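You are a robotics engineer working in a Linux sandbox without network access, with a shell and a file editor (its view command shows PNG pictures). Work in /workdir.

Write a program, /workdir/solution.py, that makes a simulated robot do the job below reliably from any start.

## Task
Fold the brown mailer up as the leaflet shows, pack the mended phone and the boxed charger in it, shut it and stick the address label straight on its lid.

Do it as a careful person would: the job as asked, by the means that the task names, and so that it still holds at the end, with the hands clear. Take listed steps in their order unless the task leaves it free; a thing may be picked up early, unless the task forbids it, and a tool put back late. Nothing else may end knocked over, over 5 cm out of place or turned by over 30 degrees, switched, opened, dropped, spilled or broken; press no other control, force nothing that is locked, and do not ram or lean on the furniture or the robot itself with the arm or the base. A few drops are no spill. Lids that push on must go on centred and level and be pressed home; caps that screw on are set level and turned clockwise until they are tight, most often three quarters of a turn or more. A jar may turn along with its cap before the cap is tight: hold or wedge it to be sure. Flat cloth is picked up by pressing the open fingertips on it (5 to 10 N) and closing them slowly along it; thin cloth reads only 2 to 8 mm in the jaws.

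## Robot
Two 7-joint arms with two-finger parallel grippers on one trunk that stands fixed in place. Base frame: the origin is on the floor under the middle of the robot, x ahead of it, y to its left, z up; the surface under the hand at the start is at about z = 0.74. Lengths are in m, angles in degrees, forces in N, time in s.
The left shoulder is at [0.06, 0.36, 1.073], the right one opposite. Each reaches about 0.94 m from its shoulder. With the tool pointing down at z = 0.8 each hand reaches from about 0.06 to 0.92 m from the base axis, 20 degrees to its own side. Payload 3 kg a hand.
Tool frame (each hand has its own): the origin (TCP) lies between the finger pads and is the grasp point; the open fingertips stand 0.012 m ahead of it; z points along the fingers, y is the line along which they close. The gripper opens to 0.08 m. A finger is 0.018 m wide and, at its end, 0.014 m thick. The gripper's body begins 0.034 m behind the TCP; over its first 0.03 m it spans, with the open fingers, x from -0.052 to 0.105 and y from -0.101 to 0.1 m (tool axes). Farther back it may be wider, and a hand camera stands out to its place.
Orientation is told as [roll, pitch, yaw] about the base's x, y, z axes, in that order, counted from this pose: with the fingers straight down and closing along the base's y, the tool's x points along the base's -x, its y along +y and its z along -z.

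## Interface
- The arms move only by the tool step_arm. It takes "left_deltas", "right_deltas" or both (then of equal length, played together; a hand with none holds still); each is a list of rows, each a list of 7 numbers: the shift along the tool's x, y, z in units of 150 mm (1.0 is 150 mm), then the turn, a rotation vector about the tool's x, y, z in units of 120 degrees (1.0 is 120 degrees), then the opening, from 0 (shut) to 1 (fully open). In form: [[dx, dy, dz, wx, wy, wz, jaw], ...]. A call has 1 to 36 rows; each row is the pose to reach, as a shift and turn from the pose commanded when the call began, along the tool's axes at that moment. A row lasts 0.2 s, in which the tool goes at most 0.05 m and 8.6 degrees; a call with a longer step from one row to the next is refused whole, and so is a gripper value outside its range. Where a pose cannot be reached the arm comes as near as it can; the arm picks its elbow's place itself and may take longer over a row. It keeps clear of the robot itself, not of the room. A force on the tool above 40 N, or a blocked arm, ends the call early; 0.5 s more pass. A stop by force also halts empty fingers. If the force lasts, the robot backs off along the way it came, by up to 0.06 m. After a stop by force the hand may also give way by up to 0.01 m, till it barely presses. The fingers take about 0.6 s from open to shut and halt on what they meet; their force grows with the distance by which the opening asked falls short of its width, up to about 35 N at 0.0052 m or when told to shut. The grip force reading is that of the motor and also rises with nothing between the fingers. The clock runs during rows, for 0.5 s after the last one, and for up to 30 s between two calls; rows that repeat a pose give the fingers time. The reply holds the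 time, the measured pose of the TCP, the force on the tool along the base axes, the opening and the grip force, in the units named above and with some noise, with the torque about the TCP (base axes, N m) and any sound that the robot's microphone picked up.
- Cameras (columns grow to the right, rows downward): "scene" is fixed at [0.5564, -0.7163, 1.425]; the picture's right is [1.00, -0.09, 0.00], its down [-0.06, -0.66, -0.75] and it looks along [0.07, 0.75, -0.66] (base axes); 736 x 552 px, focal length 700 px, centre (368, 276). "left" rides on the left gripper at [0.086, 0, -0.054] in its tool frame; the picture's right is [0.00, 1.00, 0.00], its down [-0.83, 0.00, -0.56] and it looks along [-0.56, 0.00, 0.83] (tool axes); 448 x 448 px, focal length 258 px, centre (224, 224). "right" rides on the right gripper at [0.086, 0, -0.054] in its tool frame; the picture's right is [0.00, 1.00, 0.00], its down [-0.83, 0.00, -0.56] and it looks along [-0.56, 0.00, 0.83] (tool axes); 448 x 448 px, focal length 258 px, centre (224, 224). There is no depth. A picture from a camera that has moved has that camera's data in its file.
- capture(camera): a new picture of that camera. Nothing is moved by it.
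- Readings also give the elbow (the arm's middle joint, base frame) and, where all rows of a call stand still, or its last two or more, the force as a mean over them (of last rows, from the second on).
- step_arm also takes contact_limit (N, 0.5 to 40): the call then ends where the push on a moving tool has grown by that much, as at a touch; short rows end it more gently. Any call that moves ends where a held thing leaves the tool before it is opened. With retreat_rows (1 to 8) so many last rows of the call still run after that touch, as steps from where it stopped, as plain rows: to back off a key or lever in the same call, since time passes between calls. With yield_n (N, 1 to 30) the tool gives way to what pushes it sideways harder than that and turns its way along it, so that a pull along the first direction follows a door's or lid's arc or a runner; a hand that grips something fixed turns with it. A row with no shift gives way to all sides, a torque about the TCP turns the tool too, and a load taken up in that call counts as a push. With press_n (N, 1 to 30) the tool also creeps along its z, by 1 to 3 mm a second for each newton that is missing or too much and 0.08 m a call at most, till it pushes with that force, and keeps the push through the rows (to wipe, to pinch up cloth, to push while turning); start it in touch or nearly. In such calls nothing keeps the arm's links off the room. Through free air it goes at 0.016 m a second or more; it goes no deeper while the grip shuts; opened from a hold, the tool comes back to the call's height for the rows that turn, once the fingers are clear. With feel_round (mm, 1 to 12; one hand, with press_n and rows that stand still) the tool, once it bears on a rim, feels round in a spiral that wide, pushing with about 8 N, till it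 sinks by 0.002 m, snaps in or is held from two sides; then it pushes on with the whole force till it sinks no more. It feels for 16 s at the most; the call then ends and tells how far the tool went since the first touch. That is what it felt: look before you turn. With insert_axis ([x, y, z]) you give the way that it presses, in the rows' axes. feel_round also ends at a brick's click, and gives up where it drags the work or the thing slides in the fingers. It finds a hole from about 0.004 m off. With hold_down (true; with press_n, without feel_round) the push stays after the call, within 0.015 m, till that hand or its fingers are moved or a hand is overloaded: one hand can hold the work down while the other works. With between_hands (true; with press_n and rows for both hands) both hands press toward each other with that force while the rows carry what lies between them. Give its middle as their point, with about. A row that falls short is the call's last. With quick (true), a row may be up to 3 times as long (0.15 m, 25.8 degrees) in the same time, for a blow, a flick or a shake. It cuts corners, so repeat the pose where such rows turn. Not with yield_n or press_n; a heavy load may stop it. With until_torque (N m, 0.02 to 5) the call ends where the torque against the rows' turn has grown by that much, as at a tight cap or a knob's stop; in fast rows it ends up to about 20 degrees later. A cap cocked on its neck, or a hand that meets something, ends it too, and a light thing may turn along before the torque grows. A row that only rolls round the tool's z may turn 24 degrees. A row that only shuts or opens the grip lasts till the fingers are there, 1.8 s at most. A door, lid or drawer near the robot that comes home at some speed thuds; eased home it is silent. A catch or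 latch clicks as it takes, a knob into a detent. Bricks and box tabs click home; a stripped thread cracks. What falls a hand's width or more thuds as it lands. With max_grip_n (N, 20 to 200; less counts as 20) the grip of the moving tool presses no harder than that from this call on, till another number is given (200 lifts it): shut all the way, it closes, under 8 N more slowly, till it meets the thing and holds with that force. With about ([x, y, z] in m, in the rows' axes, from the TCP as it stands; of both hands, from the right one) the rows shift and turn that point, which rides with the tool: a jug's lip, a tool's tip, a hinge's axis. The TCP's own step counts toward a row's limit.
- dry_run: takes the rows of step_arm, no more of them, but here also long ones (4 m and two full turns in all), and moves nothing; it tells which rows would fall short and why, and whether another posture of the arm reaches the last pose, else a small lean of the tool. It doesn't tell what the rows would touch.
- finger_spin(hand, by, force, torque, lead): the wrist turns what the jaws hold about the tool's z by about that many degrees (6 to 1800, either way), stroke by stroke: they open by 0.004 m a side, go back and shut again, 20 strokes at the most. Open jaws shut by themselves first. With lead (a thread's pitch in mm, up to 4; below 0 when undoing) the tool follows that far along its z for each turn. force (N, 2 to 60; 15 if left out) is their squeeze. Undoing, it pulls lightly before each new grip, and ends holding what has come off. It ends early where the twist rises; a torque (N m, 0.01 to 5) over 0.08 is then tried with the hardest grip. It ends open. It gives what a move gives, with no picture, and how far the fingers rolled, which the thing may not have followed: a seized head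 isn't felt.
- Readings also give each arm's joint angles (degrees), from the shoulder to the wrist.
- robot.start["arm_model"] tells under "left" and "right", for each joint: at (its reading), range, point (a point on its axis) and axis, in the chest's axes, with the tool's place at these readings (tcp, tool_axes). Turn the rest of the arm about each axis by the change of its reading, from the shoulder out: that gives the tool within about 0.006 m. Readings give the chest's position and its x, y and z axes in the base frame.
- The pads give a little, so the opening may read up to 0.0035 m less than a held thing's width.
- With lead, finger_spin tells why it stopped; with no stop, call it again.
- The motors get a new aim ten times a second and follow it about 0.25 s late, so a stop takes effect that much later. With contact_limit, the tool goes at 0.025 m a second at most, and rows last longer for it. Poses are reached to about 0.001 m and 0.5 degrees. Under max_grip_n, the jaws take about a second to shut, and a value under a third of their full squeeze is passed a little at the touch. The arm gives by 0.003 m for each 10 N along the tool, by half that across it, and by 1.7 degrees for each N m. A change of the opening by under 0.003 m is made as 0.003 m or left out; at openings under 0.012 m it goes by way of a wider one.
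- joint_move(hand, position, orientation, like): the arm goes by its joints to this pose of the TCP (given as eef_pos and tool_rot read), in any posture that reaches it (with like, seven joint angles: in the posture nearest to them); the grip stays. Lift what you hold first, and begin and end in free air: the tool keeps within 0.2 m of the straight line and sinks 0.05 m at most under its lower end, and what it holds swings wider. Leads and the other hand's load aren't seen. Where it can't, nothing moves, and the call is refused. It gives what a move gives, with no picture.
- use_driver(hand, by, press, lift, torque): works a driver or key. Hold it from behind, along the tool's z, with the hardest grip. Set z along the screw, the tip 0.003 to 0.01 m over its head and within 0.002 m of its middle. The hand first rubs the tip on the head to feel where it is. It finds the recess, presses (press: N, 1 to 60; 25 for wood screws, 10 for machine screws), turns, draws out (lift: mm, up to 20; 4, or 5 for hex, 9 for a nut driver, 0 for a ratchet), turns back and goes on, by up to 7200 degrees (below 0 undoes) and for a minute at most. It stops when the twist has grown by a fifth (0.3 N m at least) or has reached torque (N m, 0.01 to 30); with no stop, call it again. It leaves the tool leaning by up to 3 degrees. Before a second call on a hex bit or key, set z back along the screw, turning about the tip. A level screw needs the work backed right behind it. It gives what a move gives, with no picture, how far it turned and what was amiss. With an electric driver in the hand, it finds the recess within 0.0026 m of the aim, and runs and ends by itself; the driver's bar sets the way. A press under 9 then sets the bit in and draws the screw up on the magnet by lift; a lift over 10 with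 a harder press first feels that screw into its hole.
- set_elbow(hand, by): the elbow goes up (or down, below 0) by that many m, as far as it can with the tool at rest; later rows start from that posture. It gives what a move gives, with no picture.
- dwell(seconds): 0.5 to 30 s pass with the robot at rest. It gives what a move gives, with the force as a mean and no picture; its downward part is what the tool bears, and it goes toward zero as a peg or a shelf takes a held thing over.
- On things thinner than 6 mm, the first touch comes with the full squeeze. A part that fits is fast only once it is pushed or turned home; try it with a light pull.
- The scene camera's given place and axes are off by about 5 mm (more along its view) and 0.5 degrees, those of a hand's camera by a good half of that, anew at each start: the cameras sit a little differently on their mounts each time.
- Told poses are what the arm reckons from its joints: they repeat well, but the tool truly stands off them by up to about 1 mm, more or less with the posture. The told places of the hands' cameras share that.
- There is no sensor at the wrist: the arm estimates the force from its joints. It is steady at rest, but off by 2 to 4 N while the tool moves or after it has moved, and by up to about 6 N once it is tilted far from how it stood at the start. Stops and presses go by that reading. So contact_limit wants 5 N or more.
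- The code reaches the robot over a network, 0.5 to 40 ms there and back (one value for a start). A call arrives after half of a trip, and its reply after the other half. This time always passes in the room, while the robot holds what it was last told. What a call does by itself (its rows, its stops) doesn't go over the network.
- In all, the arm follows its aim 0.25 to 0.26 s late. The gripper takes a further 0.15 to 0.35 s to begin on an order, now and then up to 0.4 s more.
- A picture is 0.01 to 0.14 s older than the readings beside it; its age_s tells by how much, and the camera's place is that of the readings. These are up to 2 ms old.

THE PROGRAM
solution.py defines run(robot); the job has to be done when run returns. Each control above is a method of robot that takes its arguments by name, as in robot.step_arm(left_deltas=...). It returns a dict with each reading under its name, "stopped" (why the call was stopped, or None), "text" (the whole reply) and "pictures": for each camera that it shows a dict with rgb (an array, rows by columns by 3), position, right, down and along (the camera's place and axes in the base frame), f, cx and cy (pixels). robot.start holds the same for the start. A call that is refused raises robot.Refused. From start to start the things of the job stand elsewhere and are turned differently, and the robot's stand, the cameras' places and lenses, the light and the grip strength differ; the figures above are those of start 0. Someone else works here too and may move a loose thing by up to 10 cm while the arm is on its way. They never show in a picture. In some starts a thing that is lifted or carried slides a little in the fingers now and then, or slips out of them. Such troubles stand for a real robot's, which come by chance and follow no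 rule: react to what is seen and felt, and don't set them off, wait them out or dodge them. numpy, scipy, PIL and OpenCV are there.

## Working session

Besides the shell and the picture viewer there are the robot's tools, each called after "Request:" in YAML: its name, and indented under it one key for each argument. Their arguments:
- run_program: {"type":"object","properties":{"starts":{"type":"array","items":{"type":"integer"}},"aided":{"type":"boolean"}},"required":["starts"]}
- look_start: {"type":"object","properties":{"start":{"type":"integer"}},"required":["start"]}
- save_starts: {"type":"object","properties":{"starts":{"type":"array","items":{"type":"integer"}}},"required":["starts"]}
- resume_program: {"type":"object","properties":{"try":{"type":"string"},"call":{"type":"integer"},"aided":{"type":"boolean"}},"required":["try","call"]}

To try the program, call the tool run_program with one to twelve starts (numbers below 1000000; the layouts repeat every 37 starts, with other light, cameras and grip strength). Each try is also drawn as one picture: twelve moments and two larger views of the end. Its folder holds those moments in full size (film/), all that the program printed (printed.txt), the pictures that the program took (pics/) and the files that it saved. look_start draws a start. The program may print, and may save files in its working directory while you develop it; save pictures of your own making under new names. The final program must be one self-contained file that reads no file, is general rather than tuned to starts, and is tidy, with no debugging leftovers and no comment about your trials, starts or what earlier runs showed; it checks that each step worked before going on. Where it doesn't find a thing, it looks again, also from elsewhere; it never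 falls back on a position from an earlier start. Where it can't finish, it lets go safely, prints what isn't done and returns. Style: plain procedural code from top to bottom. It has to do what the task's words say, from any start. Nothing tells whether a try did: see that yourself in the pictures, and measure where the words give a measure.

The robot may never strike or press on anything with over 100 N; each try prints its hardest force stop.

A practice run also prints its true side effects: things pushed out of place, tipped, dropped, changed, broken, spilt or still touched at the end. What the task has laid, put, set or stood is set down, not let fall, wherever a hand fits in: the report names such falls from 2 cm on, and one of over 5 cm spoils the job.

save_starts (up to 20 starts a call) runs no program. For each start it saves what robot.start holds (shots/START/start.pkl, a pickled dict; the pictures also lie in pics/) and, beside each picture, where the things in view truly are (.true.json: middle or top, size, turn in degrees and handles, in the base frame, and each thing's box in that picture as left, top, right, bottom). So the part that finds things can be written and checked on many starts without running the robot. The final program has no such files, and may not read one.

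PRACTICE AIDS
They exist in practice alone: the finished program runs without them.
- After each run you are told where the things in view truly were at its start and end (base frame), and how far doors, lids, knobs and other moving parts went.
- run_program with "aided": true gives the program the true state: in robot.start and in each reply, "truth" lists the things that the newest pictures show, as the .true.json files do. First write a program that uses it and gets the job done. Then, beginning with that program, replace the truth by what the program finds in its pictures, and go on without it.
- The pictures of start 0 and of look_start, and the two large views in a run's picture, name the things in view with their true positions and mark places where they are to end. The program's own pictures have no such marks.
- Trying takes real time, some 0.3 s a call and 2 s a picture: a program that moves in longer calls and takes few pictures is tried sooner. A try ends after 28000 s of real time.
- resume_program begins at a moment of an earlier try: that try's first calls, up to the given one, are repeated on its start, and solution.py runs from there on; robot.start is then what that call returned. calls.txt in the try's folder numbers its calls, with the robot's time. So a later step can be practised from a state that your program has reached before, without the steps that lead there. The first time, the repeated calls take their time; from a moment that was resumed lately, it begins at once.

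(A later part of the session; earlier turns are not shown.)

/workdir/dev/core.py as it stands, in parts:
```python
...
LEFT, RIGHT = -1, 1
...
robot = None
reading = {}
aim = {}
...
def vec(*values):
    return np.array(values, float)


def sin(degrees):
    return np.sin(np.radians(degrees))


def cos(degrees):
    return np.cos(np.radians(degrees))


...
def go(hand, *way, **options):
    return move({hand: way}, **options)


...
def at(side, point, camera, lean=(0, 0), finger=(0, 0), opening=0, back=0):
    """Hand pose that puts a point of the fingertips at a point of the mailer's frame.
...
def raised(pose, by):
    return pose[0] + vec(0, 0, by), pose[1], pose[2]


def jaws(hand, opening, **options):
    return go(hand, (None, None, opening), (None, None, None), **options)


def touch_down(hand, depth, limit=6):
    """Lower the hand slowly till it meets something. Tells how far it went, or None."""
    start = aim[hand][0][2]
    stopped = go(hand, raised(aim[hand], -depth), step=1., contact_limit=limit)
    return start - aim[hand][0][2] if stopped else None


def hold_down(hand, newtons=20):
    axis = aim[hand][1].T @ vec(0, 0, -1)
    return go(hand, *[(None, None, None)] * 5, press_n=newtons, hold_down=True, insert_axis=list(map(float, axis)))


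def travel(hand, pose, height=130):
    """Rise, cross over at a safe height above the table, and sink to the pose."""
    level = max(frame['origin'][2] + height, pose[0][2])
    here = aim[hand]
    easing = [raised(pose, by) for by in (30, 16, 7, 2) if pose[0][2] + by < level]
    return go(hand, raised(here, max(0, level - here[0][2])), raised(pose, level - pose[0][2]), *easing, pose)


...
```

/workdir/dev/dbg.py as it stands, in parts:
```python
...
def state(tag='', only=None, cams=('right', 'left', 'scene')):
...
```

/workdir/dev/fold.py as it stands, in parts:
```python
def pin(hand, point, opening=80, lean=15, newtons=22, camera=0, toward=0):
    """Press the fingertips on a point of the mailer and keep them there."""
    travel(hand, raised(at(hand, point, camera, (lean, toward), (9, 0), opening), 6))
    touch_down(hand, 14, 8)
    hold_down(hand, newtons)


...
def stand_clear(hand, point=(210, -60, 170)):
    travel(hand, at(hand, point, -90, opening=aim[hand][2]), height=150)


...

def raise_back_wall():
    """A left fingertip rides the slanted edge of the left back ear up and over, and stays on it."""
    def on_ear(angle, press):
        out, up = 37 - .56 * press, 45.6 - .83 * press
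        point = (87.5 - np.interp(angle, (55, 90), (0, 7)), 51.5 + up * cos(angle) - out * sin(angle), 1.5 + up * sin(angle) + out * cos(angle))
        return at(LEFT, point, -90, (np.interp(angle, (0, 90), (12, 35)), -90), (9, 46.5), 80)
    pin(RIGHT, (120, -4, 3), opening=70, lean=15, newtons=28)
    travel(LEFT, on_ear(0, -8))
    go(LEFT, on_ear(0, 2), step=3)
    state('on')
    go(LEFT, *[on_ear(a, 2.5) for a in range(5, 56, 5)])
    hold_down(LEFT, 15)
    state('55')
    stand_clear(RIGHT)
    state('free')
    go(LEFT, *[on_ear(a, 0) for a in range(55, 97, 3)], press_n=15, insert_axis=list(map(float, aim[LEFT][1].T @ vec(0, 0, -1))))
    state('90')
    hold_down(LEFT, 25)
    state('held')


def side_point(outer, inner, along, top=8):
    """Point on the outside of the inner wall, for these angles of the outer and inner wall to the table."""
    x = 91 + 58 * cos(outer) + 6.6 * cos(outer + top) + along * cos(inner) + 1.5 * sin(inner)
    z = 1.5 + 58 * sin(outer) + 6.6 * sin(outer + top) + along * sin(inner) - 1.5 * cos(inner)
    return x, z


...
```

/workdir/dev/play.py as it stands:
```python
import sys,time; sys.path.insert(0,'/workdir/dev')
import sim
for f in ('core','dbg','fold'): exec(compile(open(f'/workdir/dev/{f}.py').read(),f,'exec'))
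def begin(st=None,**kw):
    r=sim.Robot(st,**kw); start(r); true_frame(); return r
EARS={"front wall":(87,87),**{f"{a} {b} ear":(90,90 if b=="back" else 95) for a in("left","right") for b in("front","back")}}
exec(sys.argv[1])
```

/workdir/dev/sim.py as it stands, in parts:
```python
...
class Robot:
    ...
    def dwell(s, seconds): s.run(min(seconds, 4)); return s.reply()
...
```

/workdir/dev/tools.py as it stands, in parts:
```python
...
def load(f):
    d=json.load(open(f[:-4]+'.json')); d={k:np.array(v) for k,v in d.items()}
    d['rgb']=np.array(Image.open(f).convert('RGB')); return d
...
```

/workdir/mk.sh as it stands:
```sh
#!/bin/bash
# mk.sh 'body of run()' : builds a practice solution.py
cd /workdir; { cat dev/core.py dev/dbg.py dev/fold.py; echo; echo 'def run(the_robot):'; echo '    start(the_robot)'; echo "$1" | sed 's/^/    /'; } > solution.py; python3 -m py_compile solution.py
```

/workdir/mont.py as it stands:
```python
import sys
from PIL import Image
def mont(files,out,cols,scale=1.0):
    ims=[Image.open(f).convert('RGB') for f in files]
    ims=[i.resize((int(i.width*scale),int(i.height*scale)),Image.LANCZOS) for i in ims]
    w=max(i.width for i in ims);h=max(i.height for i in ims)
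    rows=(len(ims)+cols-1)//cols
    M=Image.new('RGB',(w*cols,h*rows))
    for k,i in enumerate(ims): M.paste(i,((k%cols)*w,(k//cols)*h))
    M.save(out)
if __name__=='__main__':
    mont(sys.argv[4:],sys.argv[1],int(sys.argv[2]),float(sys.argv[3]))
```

```bash
cd /workdir
python3 - <<'E'
s=open('dev/fold.py').read()
s=s[:s.index('def side_point')]
s=s.replace("    pin(RIGHT, (120, -4, 3), opening=70, lean=15, newtons=28)\n","")
s+='''def flip_inner_wall(side):
    def pusher(x, z, lean=0):
        return at(side, (x, 0, z), 0, (lean, 0), (-9, 0), 60)
    def on_arc(angle, radius, drop=0):
        return pusher(155.6 + radius * cos(angle), floor + radius * sin(angle) - drop)
    travel(side, pusher(222, 8))
    floor = 8 - touch_down(side, 14) + .6
    go(side, pusher(222, floor), on_arc(0, 53), step=3)
    state('in')
    go(side, *[on_arc(a, 53) for a in range(6, 49, 6)])
    state('48')
    go(side, *[on_arc(a, 54 + (48 - a) / 5) for a in range(42, 5, -6)], pusher(220, 4))
    go(side, *[on_arc(a, 53, 12) for a in range(20, 91, 10)])
    state('90')
    go(side, *[pusher(155.6 + 42 * cos(a), 3 + 42 * sin(a), (a - 90) / 5) for a in range(100, 161, 10)], pusher(114, 12, 14))
    touch_down(side, 10, 8)
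    hold_down(side, 28)
    state('170')


def lift_outer_wall(side):
    def pusher(x, z):
        return at(side, (x, 0, z), 0, (8, 0), (-9, 0), 60)
    def on_arc(angle, radius, drop=0):
        return pusher(91 + radius * cos(angle), floor + radius * sin(angle) - drop)
    travel(side, pusher(175, 10))
    floor = 10 - touch_down(side, 14) + .6
    go(side, pusher(175, floor), on_arc(0, 63), step=3)
    state('in')
    go(side, *[on_arc(a, 63) for a in range(6, 43, 6)])
    state('42')
    go(side, *[on_arc(a, 64 + (42 - a) / 5) for a in range(36, 5, -6)], pusher(168, 5))
    state('rest')
    go(side, *[on_arc(a, 63, 16) for a in range(20, 81, 10)], pusher(93, 48), *[(None, None, None)] * 10)
    state('90')
    go(side, pusher(120, 42), pusher(150, 35), pusher(175, 40))
    state('rest')


def lock_side(side, y=-8):
    def clamp(x, z, lean, opening):
        return at(side, (x, y, z), -90, (lean, 0), (0, -opening / 2), opening)
    def on_inner(angle, height):
        hinge = vec(np.interp(angle, (235, 270), (90, 84.5)), np.interp(angle, (235, 270), (66, 62)))
        span = vec(93, height) - hinge - 35 * vec(cos(angle), sin(angle)) - 1.5 * vec(sin(angle), -cos(angle))
        return clamp(93, height, np.degrees(np.arctan2(-span[1], span[0])), np.hypot(*span))
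    travel(side, clamp(162, 62, 35, 80))
    go(side, clamp(140, 28, 35, 80), clamp(120, 36, 35, 80), clamp(93, 45, 35, 80), step=8)
    state('90')
    go(side, *[clamp(93, 45, 35, o) for o in (70, 60, 52, 52)])
    go(side, *[on_inner(*p) for p in np.linspace((185, 45), (230, 35), 10)])
    state('230')
    go(side, *[on_inner(*p) for p in np.linspace((230, 35), (268, 27), 9)])
    state('268')
    go(side, at(side, (88, y, 27), -90, opening=7), (None, None, None))
    state('squeezed')
    jaws(side, 11)
    touch_down(side, 18, 20)
    state('pressed')
    jaws(side, 30)
    go(side, raised(aim[side], 70))
    state('rest')
'''
open('dev/fold.py','w').write(s)
E
time python3 dev/play.py "
r=begin(angles=EARS); r.view.update(az=-80,el=15,c=(100,0,50),w=330); r.quiet='L'
pin_side(LEFT); flip_inner_wall(RIGHT); stand_clear(LEFT); raise_back_wall(); r.save('up2'); lift_outer_wall(RIGHT); r.save('up3'); lock_side(RIGHT); r.sheet(20,4)"
```

```text
in: fwa=87 lbea=90 lfea=95 rbea=90 rfea=95 | d=(-1,-0,2) dyaw=0 tilt=0 | L[-2  0 22] R[15  0  0]   | R.pad+/riwa=8 R.pad+/table=3 R.pad-/riwa=8 R.pad-/table=3
48: fwa=87 lbea=90 lfea=95 rbea=90 rfea=95 riwa=43 rwto=4 | d=(-1,-0,1) dyaw=0 tilt=0 | L[-3  0 22] R[11  0  9]   | R.pad+/riwa=10 R.pad-/riwa=10
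90: fwa=87 lbea=90 lfea=95 rbea=90 rfea=95 riwa=81 rwto=7 | d=(-1,-0,1) dyaw=0 tilt=0 | L[-2  0 22]   | R.pad+/riwa=9 R.pad-/riwa=8
170: fwa=87 lbea=90 lfea=95 rbea=90 rfea=95 riwa=156 rwto=23 | d=(-1,-0,1) dyaw=0 tilt=0 | L[-1  0 22] R[-4  0 28]   | R.pad+/riwa=14 R.pad-/riwa=14 riwa/rowa=42
on: fwa=87 lbea=90 lfea=95 rbea=90 rfea=95 riwa=156 rwto=23 | d=(-1,-0,1) dyaw=0 tilt=0 | L[0 5 4] R[ 0  0 28]   | R.pad+/riwa=14 R.pad-/riwa=14 riwa/rowa=41
55: bwa=45 fwa=87 lbea=92 lfea=95 rbea=90 rfea=95 riwa=156 rwto=23 | d=(-1,-3,1) dyaw=1 tilt=0 | L[ 0  3 15] R[ 0  0 28]   | R.pad+/riwa=15 R.pad-/riwa=16 riwa/rowa=41
free: bwa=46 fwa=87 lbea=92 lfea=95 rbea=90 rfea=95 riwa=98 rwto=6 | d=(-1,-3,2) dyaw=1 tilt=0 | L[ 0  2 15]   | R.pad+/riwa=13 R.pad-/riwa=13 riwa/rowa=39
90: bwa=91 fwa=87 lbea=102 lfea=95 rbea=90 rfea=95 riwa=98 rwto=6 | d=(-2,1,1) dyaw=0 tilt=0 | L[ 0 -2 15]   | base/lbea=5 base/rbea=7
held: bwa=91 fwa=87 lbea=102 lfea=95 rbea=90 rfea=95 riwa=98 rwto=6 | d=(-2,1,1) dyaw=0 tilt=0 | L[ 0 -6 24]   | base/lbea=6 base/rbea=13
in: bwa=91 fwa=87 lbea=110 lfea=95 rbea=90 rfea=95 riwa=101 rwto=7 | d=(-2,2,2) dyaw=-0 tilt=0 | L[  4 -13  25]   | R.pad+/table=3 R.pad-/riwa=4 R.pad-/table=3 base/lbea=5 base/rbea=11
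42: bwa=91 fwa=87 lbea=112 lfea=95 rbea=90 rfea=95 riwa=104 rwto=7 | d=(-3,2,2) dyaw=-0 tilt=0 | L[  4 -13  23]   | R.pad-/riwa=3 base/rbea=3
rest: bwa=91 fwa=87 lbea=115 lfea=95 rbea=90 rfea=95 riwa=98 rwto=6 | d=(-3,2,2) dyaw=-0 tilt=0 | L[  5 -12  22]   | base/rbea=3
90: bwa=47 fwa=87 lbea=90 lfea=95 rbea=90 rfea=95 riwa=118 rwto=8 | d=(-31,-1,1) dyaw=-1 tilt=0 |    | R.body/rlwi=16 R.pad+/riwa=1 R.pad-/riwa=4 base/rbea=13
rest: bwa=47 fwa=87 lbea=90 lfea=95 rbea=90 rfea=95 riwa=99 rwto=6 | d=(-31,-1,1) dyaw=-1 tilt=0 |    | 
90: bwa=47 fwa=87 lbea=90 lfea=95 rbea=90 rfea=95 riwa=117 rwto=8 | d=(-33,-0,1) dyaw=-2 tilt=0 |    | 
230: bwa=47 fwa=87 lbea=90 lfea=95 rbea=90 rfea=95 riwa=124 rwto=9 | d=(-35,-0,1) dyaw=-2 tilt=0 |    | 
268: bwa=47 fwa=87 lbea=90 lfea=95 rbea=90 rfea=95 riwa=134 | d=(-34,-3,2) dyaw=-1 tilt=0 | R[-5 -2 16]   | R.pad+/riwa=25 R.pad-/riwa=24
squeezed: bwa=47 fwa=87 lbea=90 lfea=95 rbea=90 rfea=95 riwa=133 | d=(-34,-3,2) dyaw=-0 tilt=0 | R[-4 -1 20]   | R.pad+/riwa=37 R.pad-/riwa=57
pressed: bwa=47 fwa=88 lbea=90 lfea=95 rbea=90 rfea=101 riwa=156 | d=(-25,-4,2) dyaw=0 tilt=0 | R[-17   1  28]   | R.pad+/riwa=44 R.pad-/riwa=62 riwa/rowa=22
rest: bwa=47 fwa=87 lbea=90 lfea=95 rbea=90 rfea=96 riwa=100 rwto=6 | d=(-30,-2,1) dyaw=-1 tilt=0 |    | R.pad+/riwa=43 R.pad-/riwa=58 R.slant+/rfea=2 riwa/rowa=21
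real	0m20.992s
user	0m20.960s
sys	0m0.077s
```

```bash
cd /workdir; python3 - <<'E'
s=open('dev/fold.py').read()
a=s.index('def raise_back_wall'); b=s.index('def flip_inner_wall')
s=s[:a]+'''def on_back_ear(angle, press=0):
    """Left hand's pose with its inner fingertip on the slanted edge of the left back ear."""
    out, up = 37 - .56 * press, 45.6 - .83 * press
    point = (87.5, 51.5 + up * cos(angle) - out * sin(angle), 1.5 + up * sin(angle) + out * cos(angle))
    return at(LEFT, point, -90, (np.interp(angle, (0, 90), (12, 28)), -90), (9, 46.5), 80)


def push_back_wall_upright(angle):
    down = list(map(float, aim[LEFT][1].T @ vec(0, 0, -1)))
    rise = aim[LEFT][0][2] - on_back_ear(angle)[0][2]
    go(LEFT, *[raised(on_back_ear(a), rise) for a in np.arange(angle, 96, 3)], press_n=15, insert_axis=down)
    state('90')
    hold_down(LEFT, 18)
    state('held')


def raise_back_wall():
    travel(LEFT, on_back_ear(0, -8))
    go(LEFT, on_back_ear(0, 2), step=3)
    state('on')
    go(LEFT, *[on_back_ear(a, 2.5) for a in range(5, 56, 5)])
    state('55')
    push_back_wall_upright(52)
    reading.update(robot.dwell(seconds=3))
    go(LEFT, *[on_back_ear(a, -4 - (90 - a) / 4) for a in range(90, 39, -10)])
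    state('rest')


def hold_back_wall(angle=47):
    travel(LEFT, on_back_ear(angle, -10))
    touch_down(LEFT, 25, 5)
    state('touch')
    push_back_wall_upright(angle)


'''+s[b:]
open('dev/fold.py','w').write(s)
E
time python3 dev/play.py "
r=begin(angles=EARS); r.view.update(az=-80,el=15,c=(50,0,50),w=400); r.quiet='L'
pin_side(LEFT); flip_inner_wall(RIGHT); stand_clear(LEFT); r.frames=[]; raise_back_wall(); true_frame(); pin_side(LEFT); r.save('up2'); lift_outer_wall(RIGHT); stand_clear(RIGHT); true_frame(); hold_back_wall(); true_frame(); r.save('up3'); lock_side(RIGHT); r.sheet(20,4)" | tail -n +5
```

```text
on: fwa=87 lbea=90 lfea=95 rbea=90 rfea=95 riwa=156 rwto=23 | d=(-1,-0,1) dyaw=0 tilt=0 | L[0 5 4] R[ 0  0 28]   | R.pad+/riwa=14 R.pad-/riwa=14 riwa/rowa=41
55: bwa=45 fwa=87 lbea=91 lfea=95 rbea=90 rfea=95 riwa=156 rwto=23 | d=(-1,-3,1) dyaw=1 tilt=0 | L[ 0  3 10] R[ 0 -1 28]   | R.pad+/riwa=16 R.pad-/riwa=16 riwa/rowa=41
90: bwa=85 fwa=87 lbea=90 lfea=95 li=-3 rbea=90 rfea=95 riwa=156 rlwi=-37 rwto=23 | d=(-1,-3,1) dyaw=1 tilt=0 | L[ 0 -7 15] R[ 1 -1 28]   | R.body/rlwi=4 R.pad+/riwa=17 R.pad-/riwa=14 riwa/rowa=41
held: bwa=86 fwa=87 lbea=91 lfea=95 li=-3 rbea=90 rfea=95 riwa=156 rlwi=-38 rwto=23 | d=(-1,-3,1) dyaw=1 tilt=0 | L[ 0 -4 18] R[ 1 -1 28]   | R.body/rlwi=2 R.pad+/riwa=15 R.pad-/riwa=13 riwa/rowa=40
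rest: bwa=44 fwa=87 lbea=90 lfea=95 rbea=90 rfea=95 riwa=156 rlwi=-16 rwto=23 | d=(-1,-3,2) dyaw=1 tilt=0 | R[ 2  0 28]   | R.body/rlwi=5 R.pad+/riwa=15 R.pad-/riwa=18 riwa/rowa=42
in: bwa=43 fwa=87 lbea=90 lfea=95 rbea=90 rfea=95 riwa=120 rlwi=-16 rwto=9 | d=(-0,-0,1) dyaw=0 tilt=0 | L[ 0  0 22] R[13  0  2]   | R.pad+/riwa=14 R.pad+/table=3 R.pad-/riwa=14 R.pad-/table=3 riwa/rowa=40
42: bwa=43 fwa=87 lbea=90 lfea=95 rbea=90 rfea=95 riwa=107 rlwi=-16 rwto=7 | d=(-0,-0,2) dyaw=0 tilt=0 | L[ 0  0 22]   | R.pad+/riwa=6 R.pad-/riwa=5
rest: bwa=43 fwa=87 lbea=90 lfea=95 rbea=90 rfea=95 riwa=98 rlwi=-16 rwto=6 | d=(-0,-0,2) dyaw=0 tilt=0 | L[ 0  0 22]   | 
90: bwa=43 fwa=87 lbea=90 lfea=95 rbea=90 rfea=95 riwa=98 rlwi=-16 rwto=6 | d=(-0,-0,2) dyaw=0 tilt=0 | L[ 0  0 22]   | R.pad+/riwa=3 R.pad-/riwa=2
rest: bwa=43 fwa=87 lbea=90 lfea=95 rbea=90 rfea=95 riwa=37 rlwi=-16 rwto=5 | d=(-0,-0,2) dyaw=0 tilt=0 | L[ 0  0 22]   | 
touch: bwa=43 fwa=87 lbea=90 lfea=95 rbea=90 rfea=95 riwa=50 rlwi=-16 rwto=6 | d=(0,-0,2) dyaw=0 tilt=0 |    | 
90: bwa=91 fwa=87 lbea=90 lfea=95 rbea=90 rfea=95 riwa=50 rlwi=-16 rwto=6 | d=(-0,0,1) dyaw=0 tilt=0 | L[ 0 -2 15]   | base/lbea=3 base/rbea=3
held: bwa=91 fwa=87 lbea=90 lfea=95 rbea=90 rfea=95 riwa=50 rlwi=-16 rwto=6 | d=(-0,0,1) dyaw=0 tilt=0 | L[-1 -4 18]   | base/lbea=4 base/rbea=3
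90: bwa=90 fwa=87 lbea=91 lfea=95 rbea=90 rfea=95 riwa=86 rlwi=-16 rwto=10 | d=(-0,0,2) dyaw=-0 tilt=0 | L[ 0 -9 18]   | R.body/riwa=4 base/lbea=2 base/rbea=2
230: bwa=90 fwa=87 lbea=92 lfea=95 rbea=90 rfea=95 riwa=50 rlwi=-16 rwto=6 | d=(-0,0,2) dyaw=-0 tilt=0 | L[ 0 -9 18]   | R.body/riwa=11
268: bwa=90 fwa=87 lbea=92 lfea=95 rbea=90 rfea=94 riwa=50 rlwi=-16 rwto=6 | d=(-0,1,2) dyaw=-0 tilt=0 | L[ 0 -9 18]   | 
squeezed: bwa=90 fwa=87 lbea=92 lfea=95 rbea=90 rfea=92 riwa=50 rlwi=-16 rwto=6 | d=(-0,1,2) dyaw=-0 tilt=0 | L[ 0 -9 18]   | 
pressed: bwa=89 fwa=87 lbea=94 lfea=95 rbea=90 rfea=94 riwa=50 rlwi=-16 rwto=6 | d=(-0,1,2) dyaw=-0 tilt=0 | L[  0 -10  18]   | 
rest: bwa=89 fwa=87 lbea=95 lfea=95 rbea=90 rfea=95 riwa=50 rlwi=-16 rwto=6 | d=(-0,1,2) dyaw=-0 tilt=0 | L[  0 -10  18]   | 
real	0m21.817s
user	0m21.847s
sys	0m0.084s
```

```bash
cd /workdir; python3 - <<'E'
s=open('dev/fold.py').read()
s=s.replace("""    state('55')
    push_back""","""    hold_down(LEFT, 15)
    state('55')
    stand_clear(RIGHT)
    push_back""")
s=s.replace("return at(side, (x, 0, z), 0, (8, 0), (-9, 0), 60)","return at(side, (x, 0, z), 0, (0, 0), (-9, 0), 60)")
s=s.replace("""    travel(side, pusher(175, 10))
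    floor = 10 - touch_down(side, 14) + .6
    go(side, pusher(175, floor), on_arc(0, 63), step=3)""","""    travel(side, pusher(205, 8))
    floor = 8 - touch_down(side, 14) + .6
    go(side, pusher(205, floor + 1), pusher(162, floor))
    go(side, on_arc(0, 63), step=3)""")
open('dev/fold.py','w').write(s)
E
time python3 dev/play.py "
r=begin(angles=EARS); r.view.update(az=-80,el=15,c=(50,0,50),w=400); r.quiet='L'
pin_side(LEFT); flip_inner_wall(RIGHT); stand_clear(LEFT); raise_back_wall(); true_frame(); pin_side(LEFT); r.save('up2'); r.frames=[]; lift_outer_wall(RIGHT); stand_clear(RIGHT); true_frame(); hold_back_wall(); true_frame(); r.save('up3'); lock_side(RIGHT); r.sheet(20,4)" | tail -n +9
```

```text
rest: bwa=47 fwa=88 lbea=90 lfea=95 rbea=90 rfea=95 riwa=98 rwto=6 | d=(-1,15,39) dyaw=1 tilt=47 |    | 
in: bwa=41 fwa=87 lbea=90 lfea=95 rbea=90 rfea=95 riwa=114 rwto=10 | d=(-0,-16,1) dyaw=0 tilt=0 | L[-2  0 22] R[14  0  1]   | R.pad+/riwa=8 R.pad+/table=3 R.pad-/riwa=11 R.pad-/table=3
42: bwa=41 fwa=87 lbea=90 lfea=95 rbea=90 rfea=95 riwa=100 rowa=42 rwto=7 | d=(-1,-16,1) dyaw=0 tilt=0 | L[-2  0 22] R[7 0 4]   | R.pad+/riwa=7 R.pad+/rwto=5 R.pad-/riwa=11 R.pad-/rwto=6
rest: bwa=41 fwa=87 lbea=90 lfea=95 rbea=90 rfea=95 riwa=107 rwto=6 | d=(-1,-16,1) dyaw=0 tilt=0 | L[-2  0 22]   | R.pad+/rwto=3 R.pad-/rwto=3
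   STOP right hand: force passed its limit at 40 N
90: bwa=40 fwa=87 lbea=90 lfea=95 rbea=90 rfea=95 riwa=104 rowa=30 rwto=8 | d=(-4,-16,2) dyaw=0 tilt=0 | L[-11   0  22]   | R.pad+/riwa=12 R.pad+/rwto=15 R.pad-/riwa=13 R.pad-/rwto=15
rest: bwa=40 fwa=87 lbea=90 lfea=95 rbea=90 rfea=95 riwa=99 rowa=28 rwto=6 | d=(-3,-16,2) dyaw=0 tilt=0 | L[-8  0 22]   | R.pad+/riwa=1 R.pad+/rwto=10 R.pad-/riwa=3 R.pad-/rwto=10
touch: bwa=46 fwa=87 lbea=90 lfea=95 rbea=90 rfea=95 riwa=98 rowa=28 rwto=6 | d=(-0,0,1) dyaw=0 tilt=0 |    | 
90: bwa=91 fwa=87 lbea=90 lfea=95 rbea=90 rfea=95 riwa=98 rowa=28 rwto=6 | d=(-0,0,1) dyaw=0 tilt=0 | L[ 0 -2 15]   | base/lbea=4 base/rbea=4
held: bwa=91 fwa=87 lbea=90 lfea=95 rbea=90 rfea=95 riwa=98 rowa=28 rwto=6 | d=(-0,0,1) dyaw=0 tilt=0 | L[-1 -4 18]   | base/lbea=4 base/rbea=3
90: bwa=91 fwa=87 lbea=95 lfea=95 rbea=90 rfea=95 riwa=137 rowa=28 rwto=10 | d=(-2,1,2) dyaw=-1 tilt=0 | L[ 0 -8 18]   | R.pad-/riwa=12 base/lbea=2 base/rbea=4
230: bwa=91 fwa=87 lbea=96 lfea=95 rbea=90 rfea=95 riwa=142 rowa=20 rwto=10 | d=(-2,1,2) dyaw=-1 tilt=0 | L[  0 -10  18]   | base/rbea=2
268: bwa=91 fwa=88 lbea=97 lfea=95 rbea=90 rfea=91 riwa=149 rowa=21 rwto=11 | d=(-2,1,2) dyaw=-1 tilt=0 | L[  0 -10  18]   | R.pad-/riwa=2
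squeezed: bwa=91 fwa=88 lbea=98 lfea=95 rbea=90 rfea=88 riwa=149 rowa=23 rwto=11 | d=(-2,1,2) dyaw=-1 tilt=0 | L[  1 -10  18]   | 
pressed: bwa=91 fwa=88 lbea=100 lfea=95 rbea=90 rfea=91 riwa=155 rowa=8 rwto=23 | d=(-3,2,1) dyaw=-1 tilt=0 | L[  1 -10  18] R[1 0 3]   | R.pad-/riwa=3 riwa/rowa=14
rest: bwa=91 fwa=87 lbea=102 lfea=95 rbea=90 rfea=95 riwa=100 rowa=15 rwto=6 | d=(-3,2,2) dyaw=-2 tilt=0 | L[  1 -11  18]   | R.pad-/riwa=4 riwa/rowa=15
real	0m23.646s
user	0m23.790s
sys	0m0.056s
```

```bash
cd /workdir; python3 - <<'E'
s=open('dev/fold.py').read()
s=s.replace("""    hold_down(LEFT, 15)
    state('55')
    stand_clear(RIGHT)
    push_back""","""    state('55')
    push_back""")
s=s.replace("(a - 90) / 5) for a in range(100, 161, 10)], pusher(114, 12, 14))","(a - 90) / 3.5) for a in range(100, 161, 10)], pusher(120, 18, 21))")
a=s.index("    go(side, *[on_arc(a, 63) for a in range(6, 43, 6)])"); b=s.index("    state('90')",a)
s=s[:a]+"""    go(side, *[on_arc(a, 63) for a in range(6, 49, 6)])
    state('48')
    go(side, pusher(93, 46), *[(None, None, None)] * 10, step=6)
"""+s[b:]
s=s.replace("go(side, pusher(120, 42), pusher(150, 35), pusher(175, 40))","go(side, pusher(150, 40), pusher(175, 40), step=10)")
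open('dev/fold.py','w').write(s)
E
time python3 dev/play.py "
r=begin(angles=EARS); r.view.update(az=-80,el=15,c=(50,0,50),w=400); r.quiet='L'
pin_side(LEFT); flip_inner_wall(RIGHT); stand_clear(LEFT); raise_back_wall(); true_frame(); pin_side(LEFT); r.save('up2'); r.frames=[]; lift_outer_wall(RIGHT); stand_clear(RIGHT); true_frame(); hold_back_wall(); true_frame(); r.save('up3'); lock_side(RIGHT); r.sheet(20,4)" | tail -n +7
```

```text
90: bwa=83 fwa=87 lbea=90 lfea=95 rbea=90 rfea=95 riwa=157 rwto=23 | d=(-1,-4,1) dyaw=1 tilt=0 | L[  0 -10  15] R[ 0  0 28]   | R.pad+/riwa=14 R.pad-/riwa=14 riwa/rowa=41
held: bwa=86 fwa=87 lbea=91 lfea=95 rbea=90 rfea=95 riwa=157 rwto=23 | d=(-1,-4,1) dyaw=1 tilt=0 | L[ 0 -6 18] R[ 0  0 28]   | R.pad+/riwa=14 R.pad-/riwa=14 riwa/rowa=41
rest: bwa=43 fwa=87 lbea=90 lfea=95 rbea=90 rfea=95 riwa=157 rwto=23 | d=(-1,-3,1) dyaw=1 tilt=0 | R[ 0  0 28]   | R.pad+/riwa=14 R.pad-/riwa=14 riwa/rowa=41
in: bwa=43 fwa=87 lbea=90 lfea=95 rbea=90 rfea=95 riwa=114 rwto=9 | d=(-1,0,1) dyaw=0 tilt=0 | L[-1  0 22] R[14  0  1]   | R.pad+/riwa=14 R.pad+/table=3 R.pad-/riwa=14 R.pad-/table=3 riwa/rowa=41
48: bwa=43 fwa=87 lbea=90 lfea=95 rbea=90 rfea=95 riwa=99 rowa=49 rwto=7 | d=(-1,0,1) dyaw=0 tilt=0 | L[-2  0 22] R[3 0 1]   | R.pad+/riwa=7 R.pad+/rwto=5 R.pad-/riwa=7 R.pad-/rwto=5
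90: bwa=43 fwa=87 lbea=90 lfea=95 rbea=90 rfea=95 riwa=99 rowa=89 rwto=6 | d=(-1,0,1) dyaw=0 tilt=0 | L[-1  0 22]   | R.pad+/rwto=2 R.pad-/rwto=3 R.slant+/rwto=2 R.slant-/rwto=1
rest: bwa=43 fwa=87 lbea=90 lfea=95 rbea=90 rfea=95 riwa=99 rowa=50 rwto=6 | d=(-1,0,1) dyaw=0 tilt=0 | L[ 0  0 22]   | 
touch: bwa=44 fwa=87 lbea=90 lfea=95 rbea=90 rfea=95 riwa=99 rowa=50 rwto=6 | d=(0,-0,2) dyaw=0 tilt=0 |    | 
90: bwa=91 fwa=87 lbea=90 lfea=95 rbea=90 rfea=95 riwa=99 rowa=50 rwto=6 | d=(-0,0,1) dyaw=-0 tilt=0 | L[ 0 -2 15]   | base/lbea=3 base/rbea=3
held: bwa=91 fwa=87 lbea=90 lfea=95 rbea=90 rfea=95 riwa=99 rowa=50 rwto=6 | d=(-0,0,1) dyaw=-0 tilt=0 | L[-1 -4 18]   | base/lbea=3 base/rbea=3
90: bwa=91 fwa=87 lbea=92 lfea=95 rbea=90 rfea=95 riwa=99 rowa=88 rwto=6 | d=(-0,0,2) dyaw=-0 tilt=0 | L[ 0 -9 18]   | R.pad-/rowa=1 base/lbea=2 base/rbea=2
230: bwa=91 fwa=88 lbea=94 lfea=95 rbea=90 rfea=89 riwa=131 rowa=88 rwto=10 | d=(-1,1,2) dyaw=-1 tilt=0 | L[  0 -10  18]   | R.pad+/riwa=2 R.pad-/rowa=6 base/rbea=1 rbea/riwa=1 rfea/riwa=2 rlwi/rwto=9
268: bwa=90 fwa=88 lbea=94 lfea=95 li=-8 rbea=90 rfea=90 riwa=131 rlwi=11 rowa=91 rwto=42 | d=(-1,1,1) dyaw=-1 tilt=0 | L[ 0 -7 18] R[-13   1   8]   | R.pad+/riwa=28 R.pad-/rowa=11 rbea/riwa=58 rbea/rowa=19 rfea/riwa=55 rfea/rowa=23 rlwi/rwto=135
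squeezed: bwa=90 fwa=88 lbea=94 lfea=95 rbea=90 rfea=90 riwa=124 rowa=91 rwto=55 | d=(-1,1,1) dyaw=-1 tilt=0 | L[ 0 -8 18] R[-6  0  4]   | R.pad+/riwa=23 R.pad-/rowa=16 rbea/riwa=72 rbea/rowa=46 rfea/riwa=50 rfea/rowa=41 rlwi/rwto=59
pressed: bwa=90 fwa=88 lbea=95 lfea=95 rbea=89 rfea=89 riwa=89 rowa=90 rwto=90 | d=(-1,2,1) dyaw=-1 tilt=0 | L[  0 -10  18] R[-4  0 20]   | R.body/rwto=21 R.pad+/riwa=12 R.pad-/rowa=5 rbea/riwa=19 rbea/rowa=16 rfea/riwa=24 rfea/rowa=19
rest: bwa=90 fwa=88 lbea=96 lfea=95 rbea=89 rfea=89 riwa=90 rowa=86 rwto=50 | d=(-1,2,2) dyaw=-1 tilt=0 | L[  0 -10  18]   | R.body/rwto=21 R.pad+/riwa=2 rbea/riwa=3 rfea/riwa=2
real	0m25.269s
user	0m25.382s
sys	0m0.060s
```

```bash
cd /workdir; ./mk.sh "true_frame(); flip_inner_wall(RIGHT); stand_clear(LEFT); raise_back_wall(); true_frame(); pin_side(LEFT); lift_outer_wall(RIGHT); stand_clear(RIGHT); true_frame(); hold_back_wall(); true_frame(); lock_side(RIGHT)"; tail -3 runs/026_start2/calls.txt; sed -n 155,162p runs/026_start2/calls.txt
```

```text
202 192.5 s capture
203 192.5 s capture
204 192.5 s capture
155 150.6 s joint_move
156 153.5 s joint_move
157 153.5 s capture
158 157.8 s step_arm
159 160.5 s step_arm
160 162.1 s step_arm
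161 162.1 s capture
162 165.0 s step_arm
```

Request:
resume_program:
  try: "026_start2"
  call: 160
  aided: true

```text
start 2: the program ran to its end; ended at 266 s after 112 calls; force stops 0; side effects: parcel left back ear is still touched; picture: runs/028_start2/film.png
truly, at the start (base frame, m): brown mailer middle [0.515, -0.114, 0.741], turned -87.0 degrees; mended phone middle [0.464, 0.164, 0.748], turned -140.0 degrees; brown mailer inside top [0.519, -0.114, 0.743], turned -87.0 degrees; boxed charger middle [0.675, 0.098, 0.749], turned -34.0 degrees; address label middle [0.684, -0.37, 0.815], turned -94.0 degrees; brown mailer right inner wall middle [0.524, -0.298, 0.741], turned to -0.0 degrees (shut 90.0, open 0.0); brown mailer right wall top middle [0.522, -0.266, 0.741], turned to -0.0 degrees (shut 90.0, open 0.0); brown mailer right outer wall middle [0.521, -0.234, 0.741], turned to -0.0 degrees (shut 90.0, open 0.0); label feeder middle [0.729, -0.374, 0.777], turned -94.0 degrees; brown mailer right back ear middle [0.599, -0.22, 0.741], turned to 0.0 degrees (shut 90.0, open 0.0); keypad middle [0.615, 0.37, 0.756], turned -90.0 degrees; brown mailer right front ear middle [0.441, -0.228, 0.741], turned to -0.0 degrees (shut 90.0, open 0.0); brown mailer right lid wing middle [0.68, -0.207, 0.741], turned to 0.0 degrees (shut 90.0, open 0.0); brown mailer left lid wing middle [0.67, -0.006, 0.741], turned to 0.0 degrees (shut 90.0, open 0.0); brown mailer left inner wall middle [0.507, 0.07, 0.741], turned to -0.0 degrees (shut 90.0, open 0.0); brown mailer left back ear middle [0.589, -0.001, 0.741], turned to 0.0 degrees (shut 90.0, open 0.0)
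truly, at the end (base frame, m): brown mailer middle [0.446, -0.133, 0.742], turned -86.0 degrees; mended phone middle [0.464, 0.164, 0.748], turned -140.0 degrees; brown mailer inside top [0.45, -0.133, 0.743], turned -86.0 degrees; boxed charger middle [0.675, 0.098, 0.749], turned -34.0 degrees; brown mailer right wall top middle [0.452, -0.221, 0.803], turned to 37.2 degrees (shut 90.0, open 0.0); brown mailer left back ear middle [0.468, -0.044, 0.768], turned to 90.6 degrees (shut 90.0, open 0.0); brown mailer left outer wall middle [0.438, -0.014, 0.742], turned to 0.9 degrees (shut 90.0, open 0.0); brown mailer left wall top middle [0.436, 0.019, 0.742], turned to 0.9 degrees (shut 90.0, open 0.0); brown mailer right lid wing middle [0.503, -0.23, 0.85], turned to -3.2 degrees (shut 90.0, open 0.0); brown mailer right inner wall middle [0.451, -0.209, 0.779], turned to 120.2 degrees (shut 90.0, open 0.0); brown mailer right outer wall middle [0.452, -0.224, 0.771], turned to 90.1 degrees (shut 90.0, open 0.0); brown mailer left front ear middle [0.405, -0.049, 0.773], turned to 92.6 degrees (shut 90.0, open 0.0); brown mailer left lid wing middle [0.489, -0.03, 0.85], turned to 1.2 degrees (shut 90.0, open 0.0); brown mailer right front ear middle [0.416, -0.223, 0.774], turned to 89.9 degrees (shut 90.0, open 0.0); brown mailer left inner wall middle [0.434, 0.05, 0.743], turned to -0.1 degrees (shut 90.0, open 0.0); brown mailer lid middle [0.496, -0.13, 0.85], turned to -1.7 degrees (shut 90.0, open 0.0)
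truly, parts that move: brown mailer right inner wall turns from 90 (shut) to 0 (open) degrees: -0 at the start, -0 to 154.9 on the way, 120.2 at the end; brown mailer right wall top turns from 90 (shut) to 0 (open) degrees: -0 at the start, -0 to 47.6 on the way, 37.2 at the end; brown mailer right outer wall turns from 90 (shut) to 0 (open) degrees: -0 at the start, -0.2 to 90.4 on the way, 90.1 at the end; brown mailer right back ear turns from 90 (shut) to 0 (open) degrees: 0 at the start, 0 to 89.8 on the way, 88.3 at the end; brown mailer right front ear turns from 90 (shut) to 0 (open) degrees: -0 at the start, -0 to 96.1 on the way, 89.9 at the end; brown mailer right lid wing turns from 90 (shut) to 0 (open) degrees: 0 at the start, -3.8 to 0.9 on the way, -3.2 at the end; brown mailer left lid wing turns from 90 (shut) to 0 (open) degrees: 0 at the start, 0 to 1.3 on the way, 1.2 at the end; brown mailer left inner wall turns from 90 (shut) to 0 (open) degrees: -0 at the start, -0.1 to -0 on the way, -0.1 at the end
ilt=0 | L[-2 -3 22] R[ 9 -3  4] 479 -649  
90: fwa=75 lbea=88 lfea=93 rbea=88 rfea=96 riwa=80 rwto=11 | d=(0,0,1) dyaw=0 tilt=0 | L[-2 -3 22] 479 -640  
170: fwa=75 lbea=88 lfea=93 rbea=88 rfea=96 riwa=154 rwto=25 | d=(0,0,1) dyaw=0 tilt=0 | L[-1 -2 22] R[-4 -1 26] 479 -666  
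on: fwa=75 lbea=87 rbea=88 rfea=96 riwa=155 rwto=25 | d=(1,-1,1) dyaw=0 tilt=0 | L[-2  5  8] R[-3 -2 27] 411 -665  
55: bwa=37 lbea=93 lfea=93 rbea=88 rfea=96 riwa=155 rwto=25 | d=(1,-11,1) dyaw=4 tilt=0 | L[-3  7 13] R[ 1 -4 28] 414 -665  
90: bwa=82 lbea=92 lfea=93 rbea=88 rfea=96 riwa=155 rwto=25 | d=(1,-11,1) dyaw=4 tilt=0 | L[-1 -6 17] R[ 0 -3 28] 404 -665  
held: bwa=84 lbea=92 lfea=93 rbea=88 rfea=96 riwa=155 rwto=25 | d=(1,-11,1) dyaw=4 tilt=0 | L[-2 -8 18] R[ 0 -3 28] 404 -665  
rest: lbea=88 rbea=88 rfea=96 riwa=155 rwto=25 | d=(1,-10,1) dyaw=4 tilt=0 | L[ 0 -3  0] R[ 1 -4 29] 409 -665  
in: bwa=42 fwa=75 lbea=88 lfea=93 rbea=88 rfea=96 riwa=101 rwto=12 | d=(0,0,1) dyaw=0 tilt=0 | L[-7 -4 21] R[ 4 -2  0] 453 -638  
48: bwa=42 fwa=75 lbea=88 lfea=93 rbea=88 rfea=96 riwa=93 rowa=47 rwto=13 | d=(0,0,1) dyaw=0 tilt=0 | L[-6 -4 20] R[ 4 -2  0] 453 -632  
90: bwa=42 fwa=75 lbea=88 lfea=93 rbea=90 rfea=96 riwa=93 rowa=90 rwto=9 | d=(0,0,2) dyaw=0 tilt=0 | L[-5 -3 22] 453 -615  
rest: bwa=42 fwa=75 lbea=88 lfea=93 rbea=88 rfea=96 riwa=93 rowa=47 rwto=10 | d=(0,1,1) dyaw=0 tilt=0 | L[-4 -3 22] 453 -644  
touch: bwa=42 fwa=75 lbea=89 lfea=93 rfea=96 riwa=93 rowa=47 rwto=10 | d=(-0,-1,2) dyaw=0 tilt=0 |  405 -613  
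90: bwa=93 fwa=75 lbea=90 lfea=93 riwa=93 rwto=10 | d=(-0,-1,1) dyaw=0 tilt=0 | L[-1  0 16] 397 -613  
held: bwa=93 fwa=75 lbea=90 lfea=93 riwa=93 rwto=10 | d=(-0,-1,1) dyaw=0 tilt=0 | L[-2  1 18] 408 -613  
90: lbea=90 lfea=93 li=-3 rfea=96 riwa=85 rlwi=-3 rowa=84 rwto=5 | d=(0,0,2) dyaw=0 tilt=1 | L[-3  2 18] R[12  0  0] 408 -646  
230: bwa=92 fwa=75 lbea=91 lfea=93 rfea=90 riwa=127 rowa=90 rwto=16 | d=(0,0,1) dyaw=0 tilt=0 | L[-1  1 19] R[2 0 4] 408 -581  
268: bwa=92 fwa=75 lbea=91 lfea=93 rfea=90 riwa=124 rowa=90 rwto=42 | d=(0,0,1) dyaw=0 tilt=0 | L[-1  2 18] R[-7 -3 14] 408 -554  
squeezed: bwa=92 fwa=75 lbea=91 lfea=93 rfea=90 riwa=123 rowa=90 rwto=48 | d=(0,0,1) dyaw=0 tilt=0 | L[-1  1 18] R[-7  1 11] 408 -547  
pressed: bwa=92 fwa=77 lbea=91 lfea=93 rfea=90 riwa=123 rowa=90 rwto=46 | d=(0,0,1) dyaw=0 tilt=0 | L[-1  1 18] R[1 0 3] 408 -546  
rest: lbea=91 lfea=93 rfea=90 riwa=120 rlwi=-3 rowa=90 rwto=37 | d=(0,0,2) dyaw=0 tilt=0 | L[-1  1 17] R[-2 -1 -3] 408 -551
```

```bash
cd /workdir; ls runs/028_start2/pics | tail -8; ls runs/028_start2/film; tail -22 runs/028_start2/calls.txt; python3 mont.py view/a.png 3 1 $(ls runs/028_start2/pics/*.png | tail -6)
```

```text
297_scene.json
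297_scene.png
300_right.json
300_right.png
301_left.json
301_left.png
302_scene.json
302_scene.png
00_161s.png
01_171s.png
02_183s.png
03_194s.png
04_199s.png
05_216s.png
06_226s.png
07_238s.png
08_244s.png
09_253s.png
10_264s.png
11_266s.png
251 253.4 s step_arm
252 253.4 s capture
253 253.4 s capture
254 253.4 s capture
255 256.7 s step_arm
256 256.7 s capture
257 256.7 s capture
258 256.8 s capture
259 258.4 s step_arm
260 258.4 s capture
261 258.4 s capture
262 258.4 s capture
263 259.8 s step_arm
264 263.6 s step_arm
265 263.6 s capture
266 263.7 s capture
267 263.7 s capture
268 265.0 s step_arm
269 265.9 s step_arm
270 265.9 s capture
271 265.9 s capture
272 265.9 s capture
```

View /workdir/view/a.png

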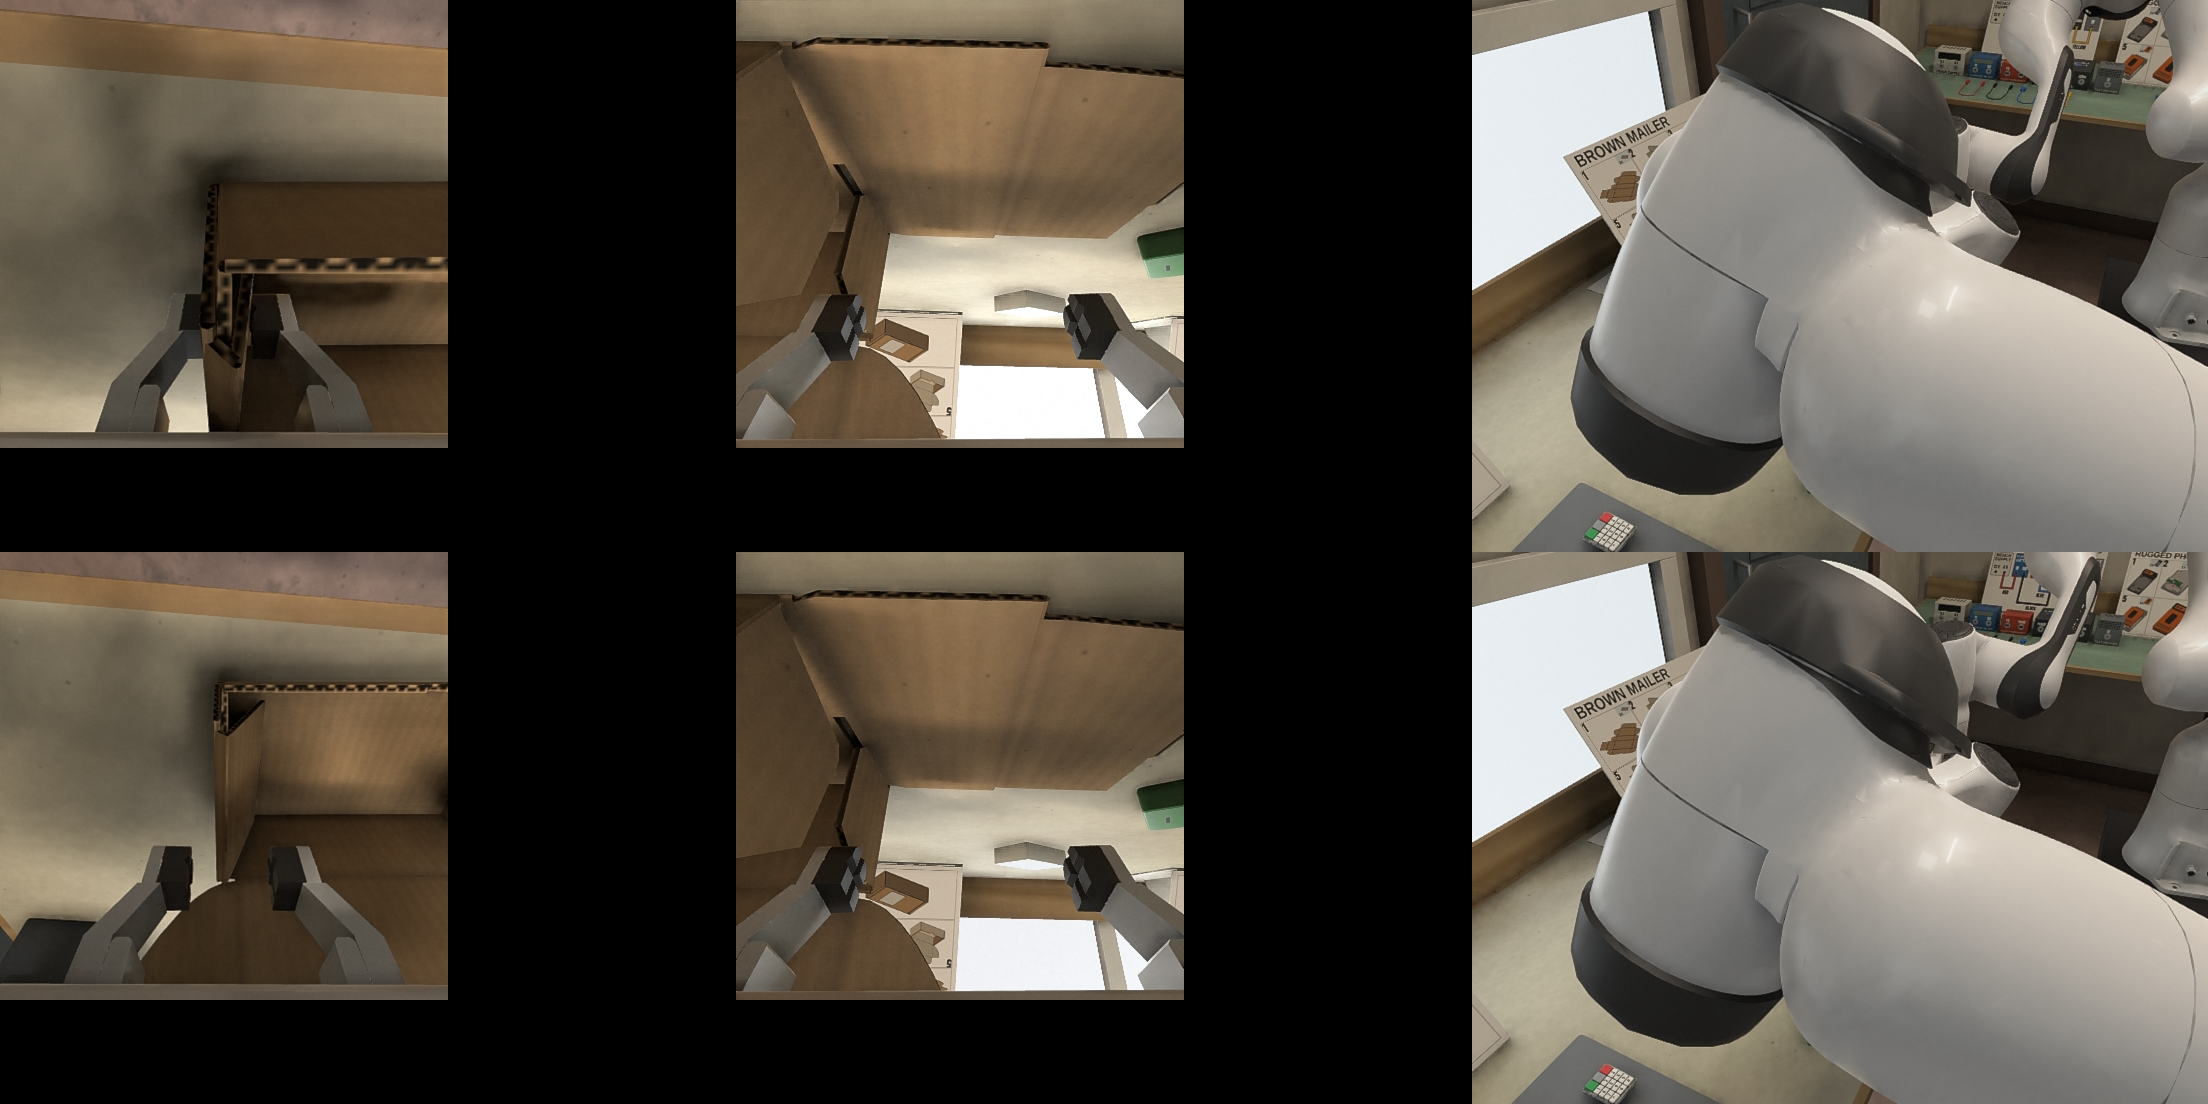

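```bash
cd /workdir; python3 - <<'E'
import json,glob,numpy as np
np.set_printoptions(precision=1,suppress=True)
for f in sorted(glob.glob('runs/028_start2/pics/*right.json'))[-6:]:
    j=json.load(open(f)); 
    k=[x for x in j if 'pos' in x][0]
    p=np.array(j[k])*1000; a=np.array(j['along']); d=np.array(j['down']); r=np.array(j['right'])
    x=-.83*d-.56*a; z=-.56*d+.83*a
    print(f[-14:],p-86*x+66*z, z*100)
E
python3 -c "
import cv2,glob
f=sorted(glob.glob('/workdir/runs/028_start2/pics/*right.png'))[-4:-1]
import numpy as np
cv2.imwrite('/workdir/view/a.png',np.hstack([cv2.resize(cv2.imread(x)[150:,90:360],None,fx=2,fy=2,interpolation=cv2.INTER_CUBIC) for x in f]))"
```

```text
277_right.json [ 442.7 -198.   808.1] [ -3.6  56.5 -82.6]
282_right.json [ 444.2 -213.9  778.4] [ -0.9  18.9 -98.3]
286_right.json [ 444.  -218.1  772.2] [  -0.1    3.6 -100.1]
290_right.json [ 444.2 -219.9  771.1] [   0.4    0.3 -100.1]
295_right.json [ 444.7 -218.6  759.7] [   0.3    1.3 -100.1]
300_right.json [ 445.1 -219.3  829. ] [   0.5    1.3 -100.1]
```

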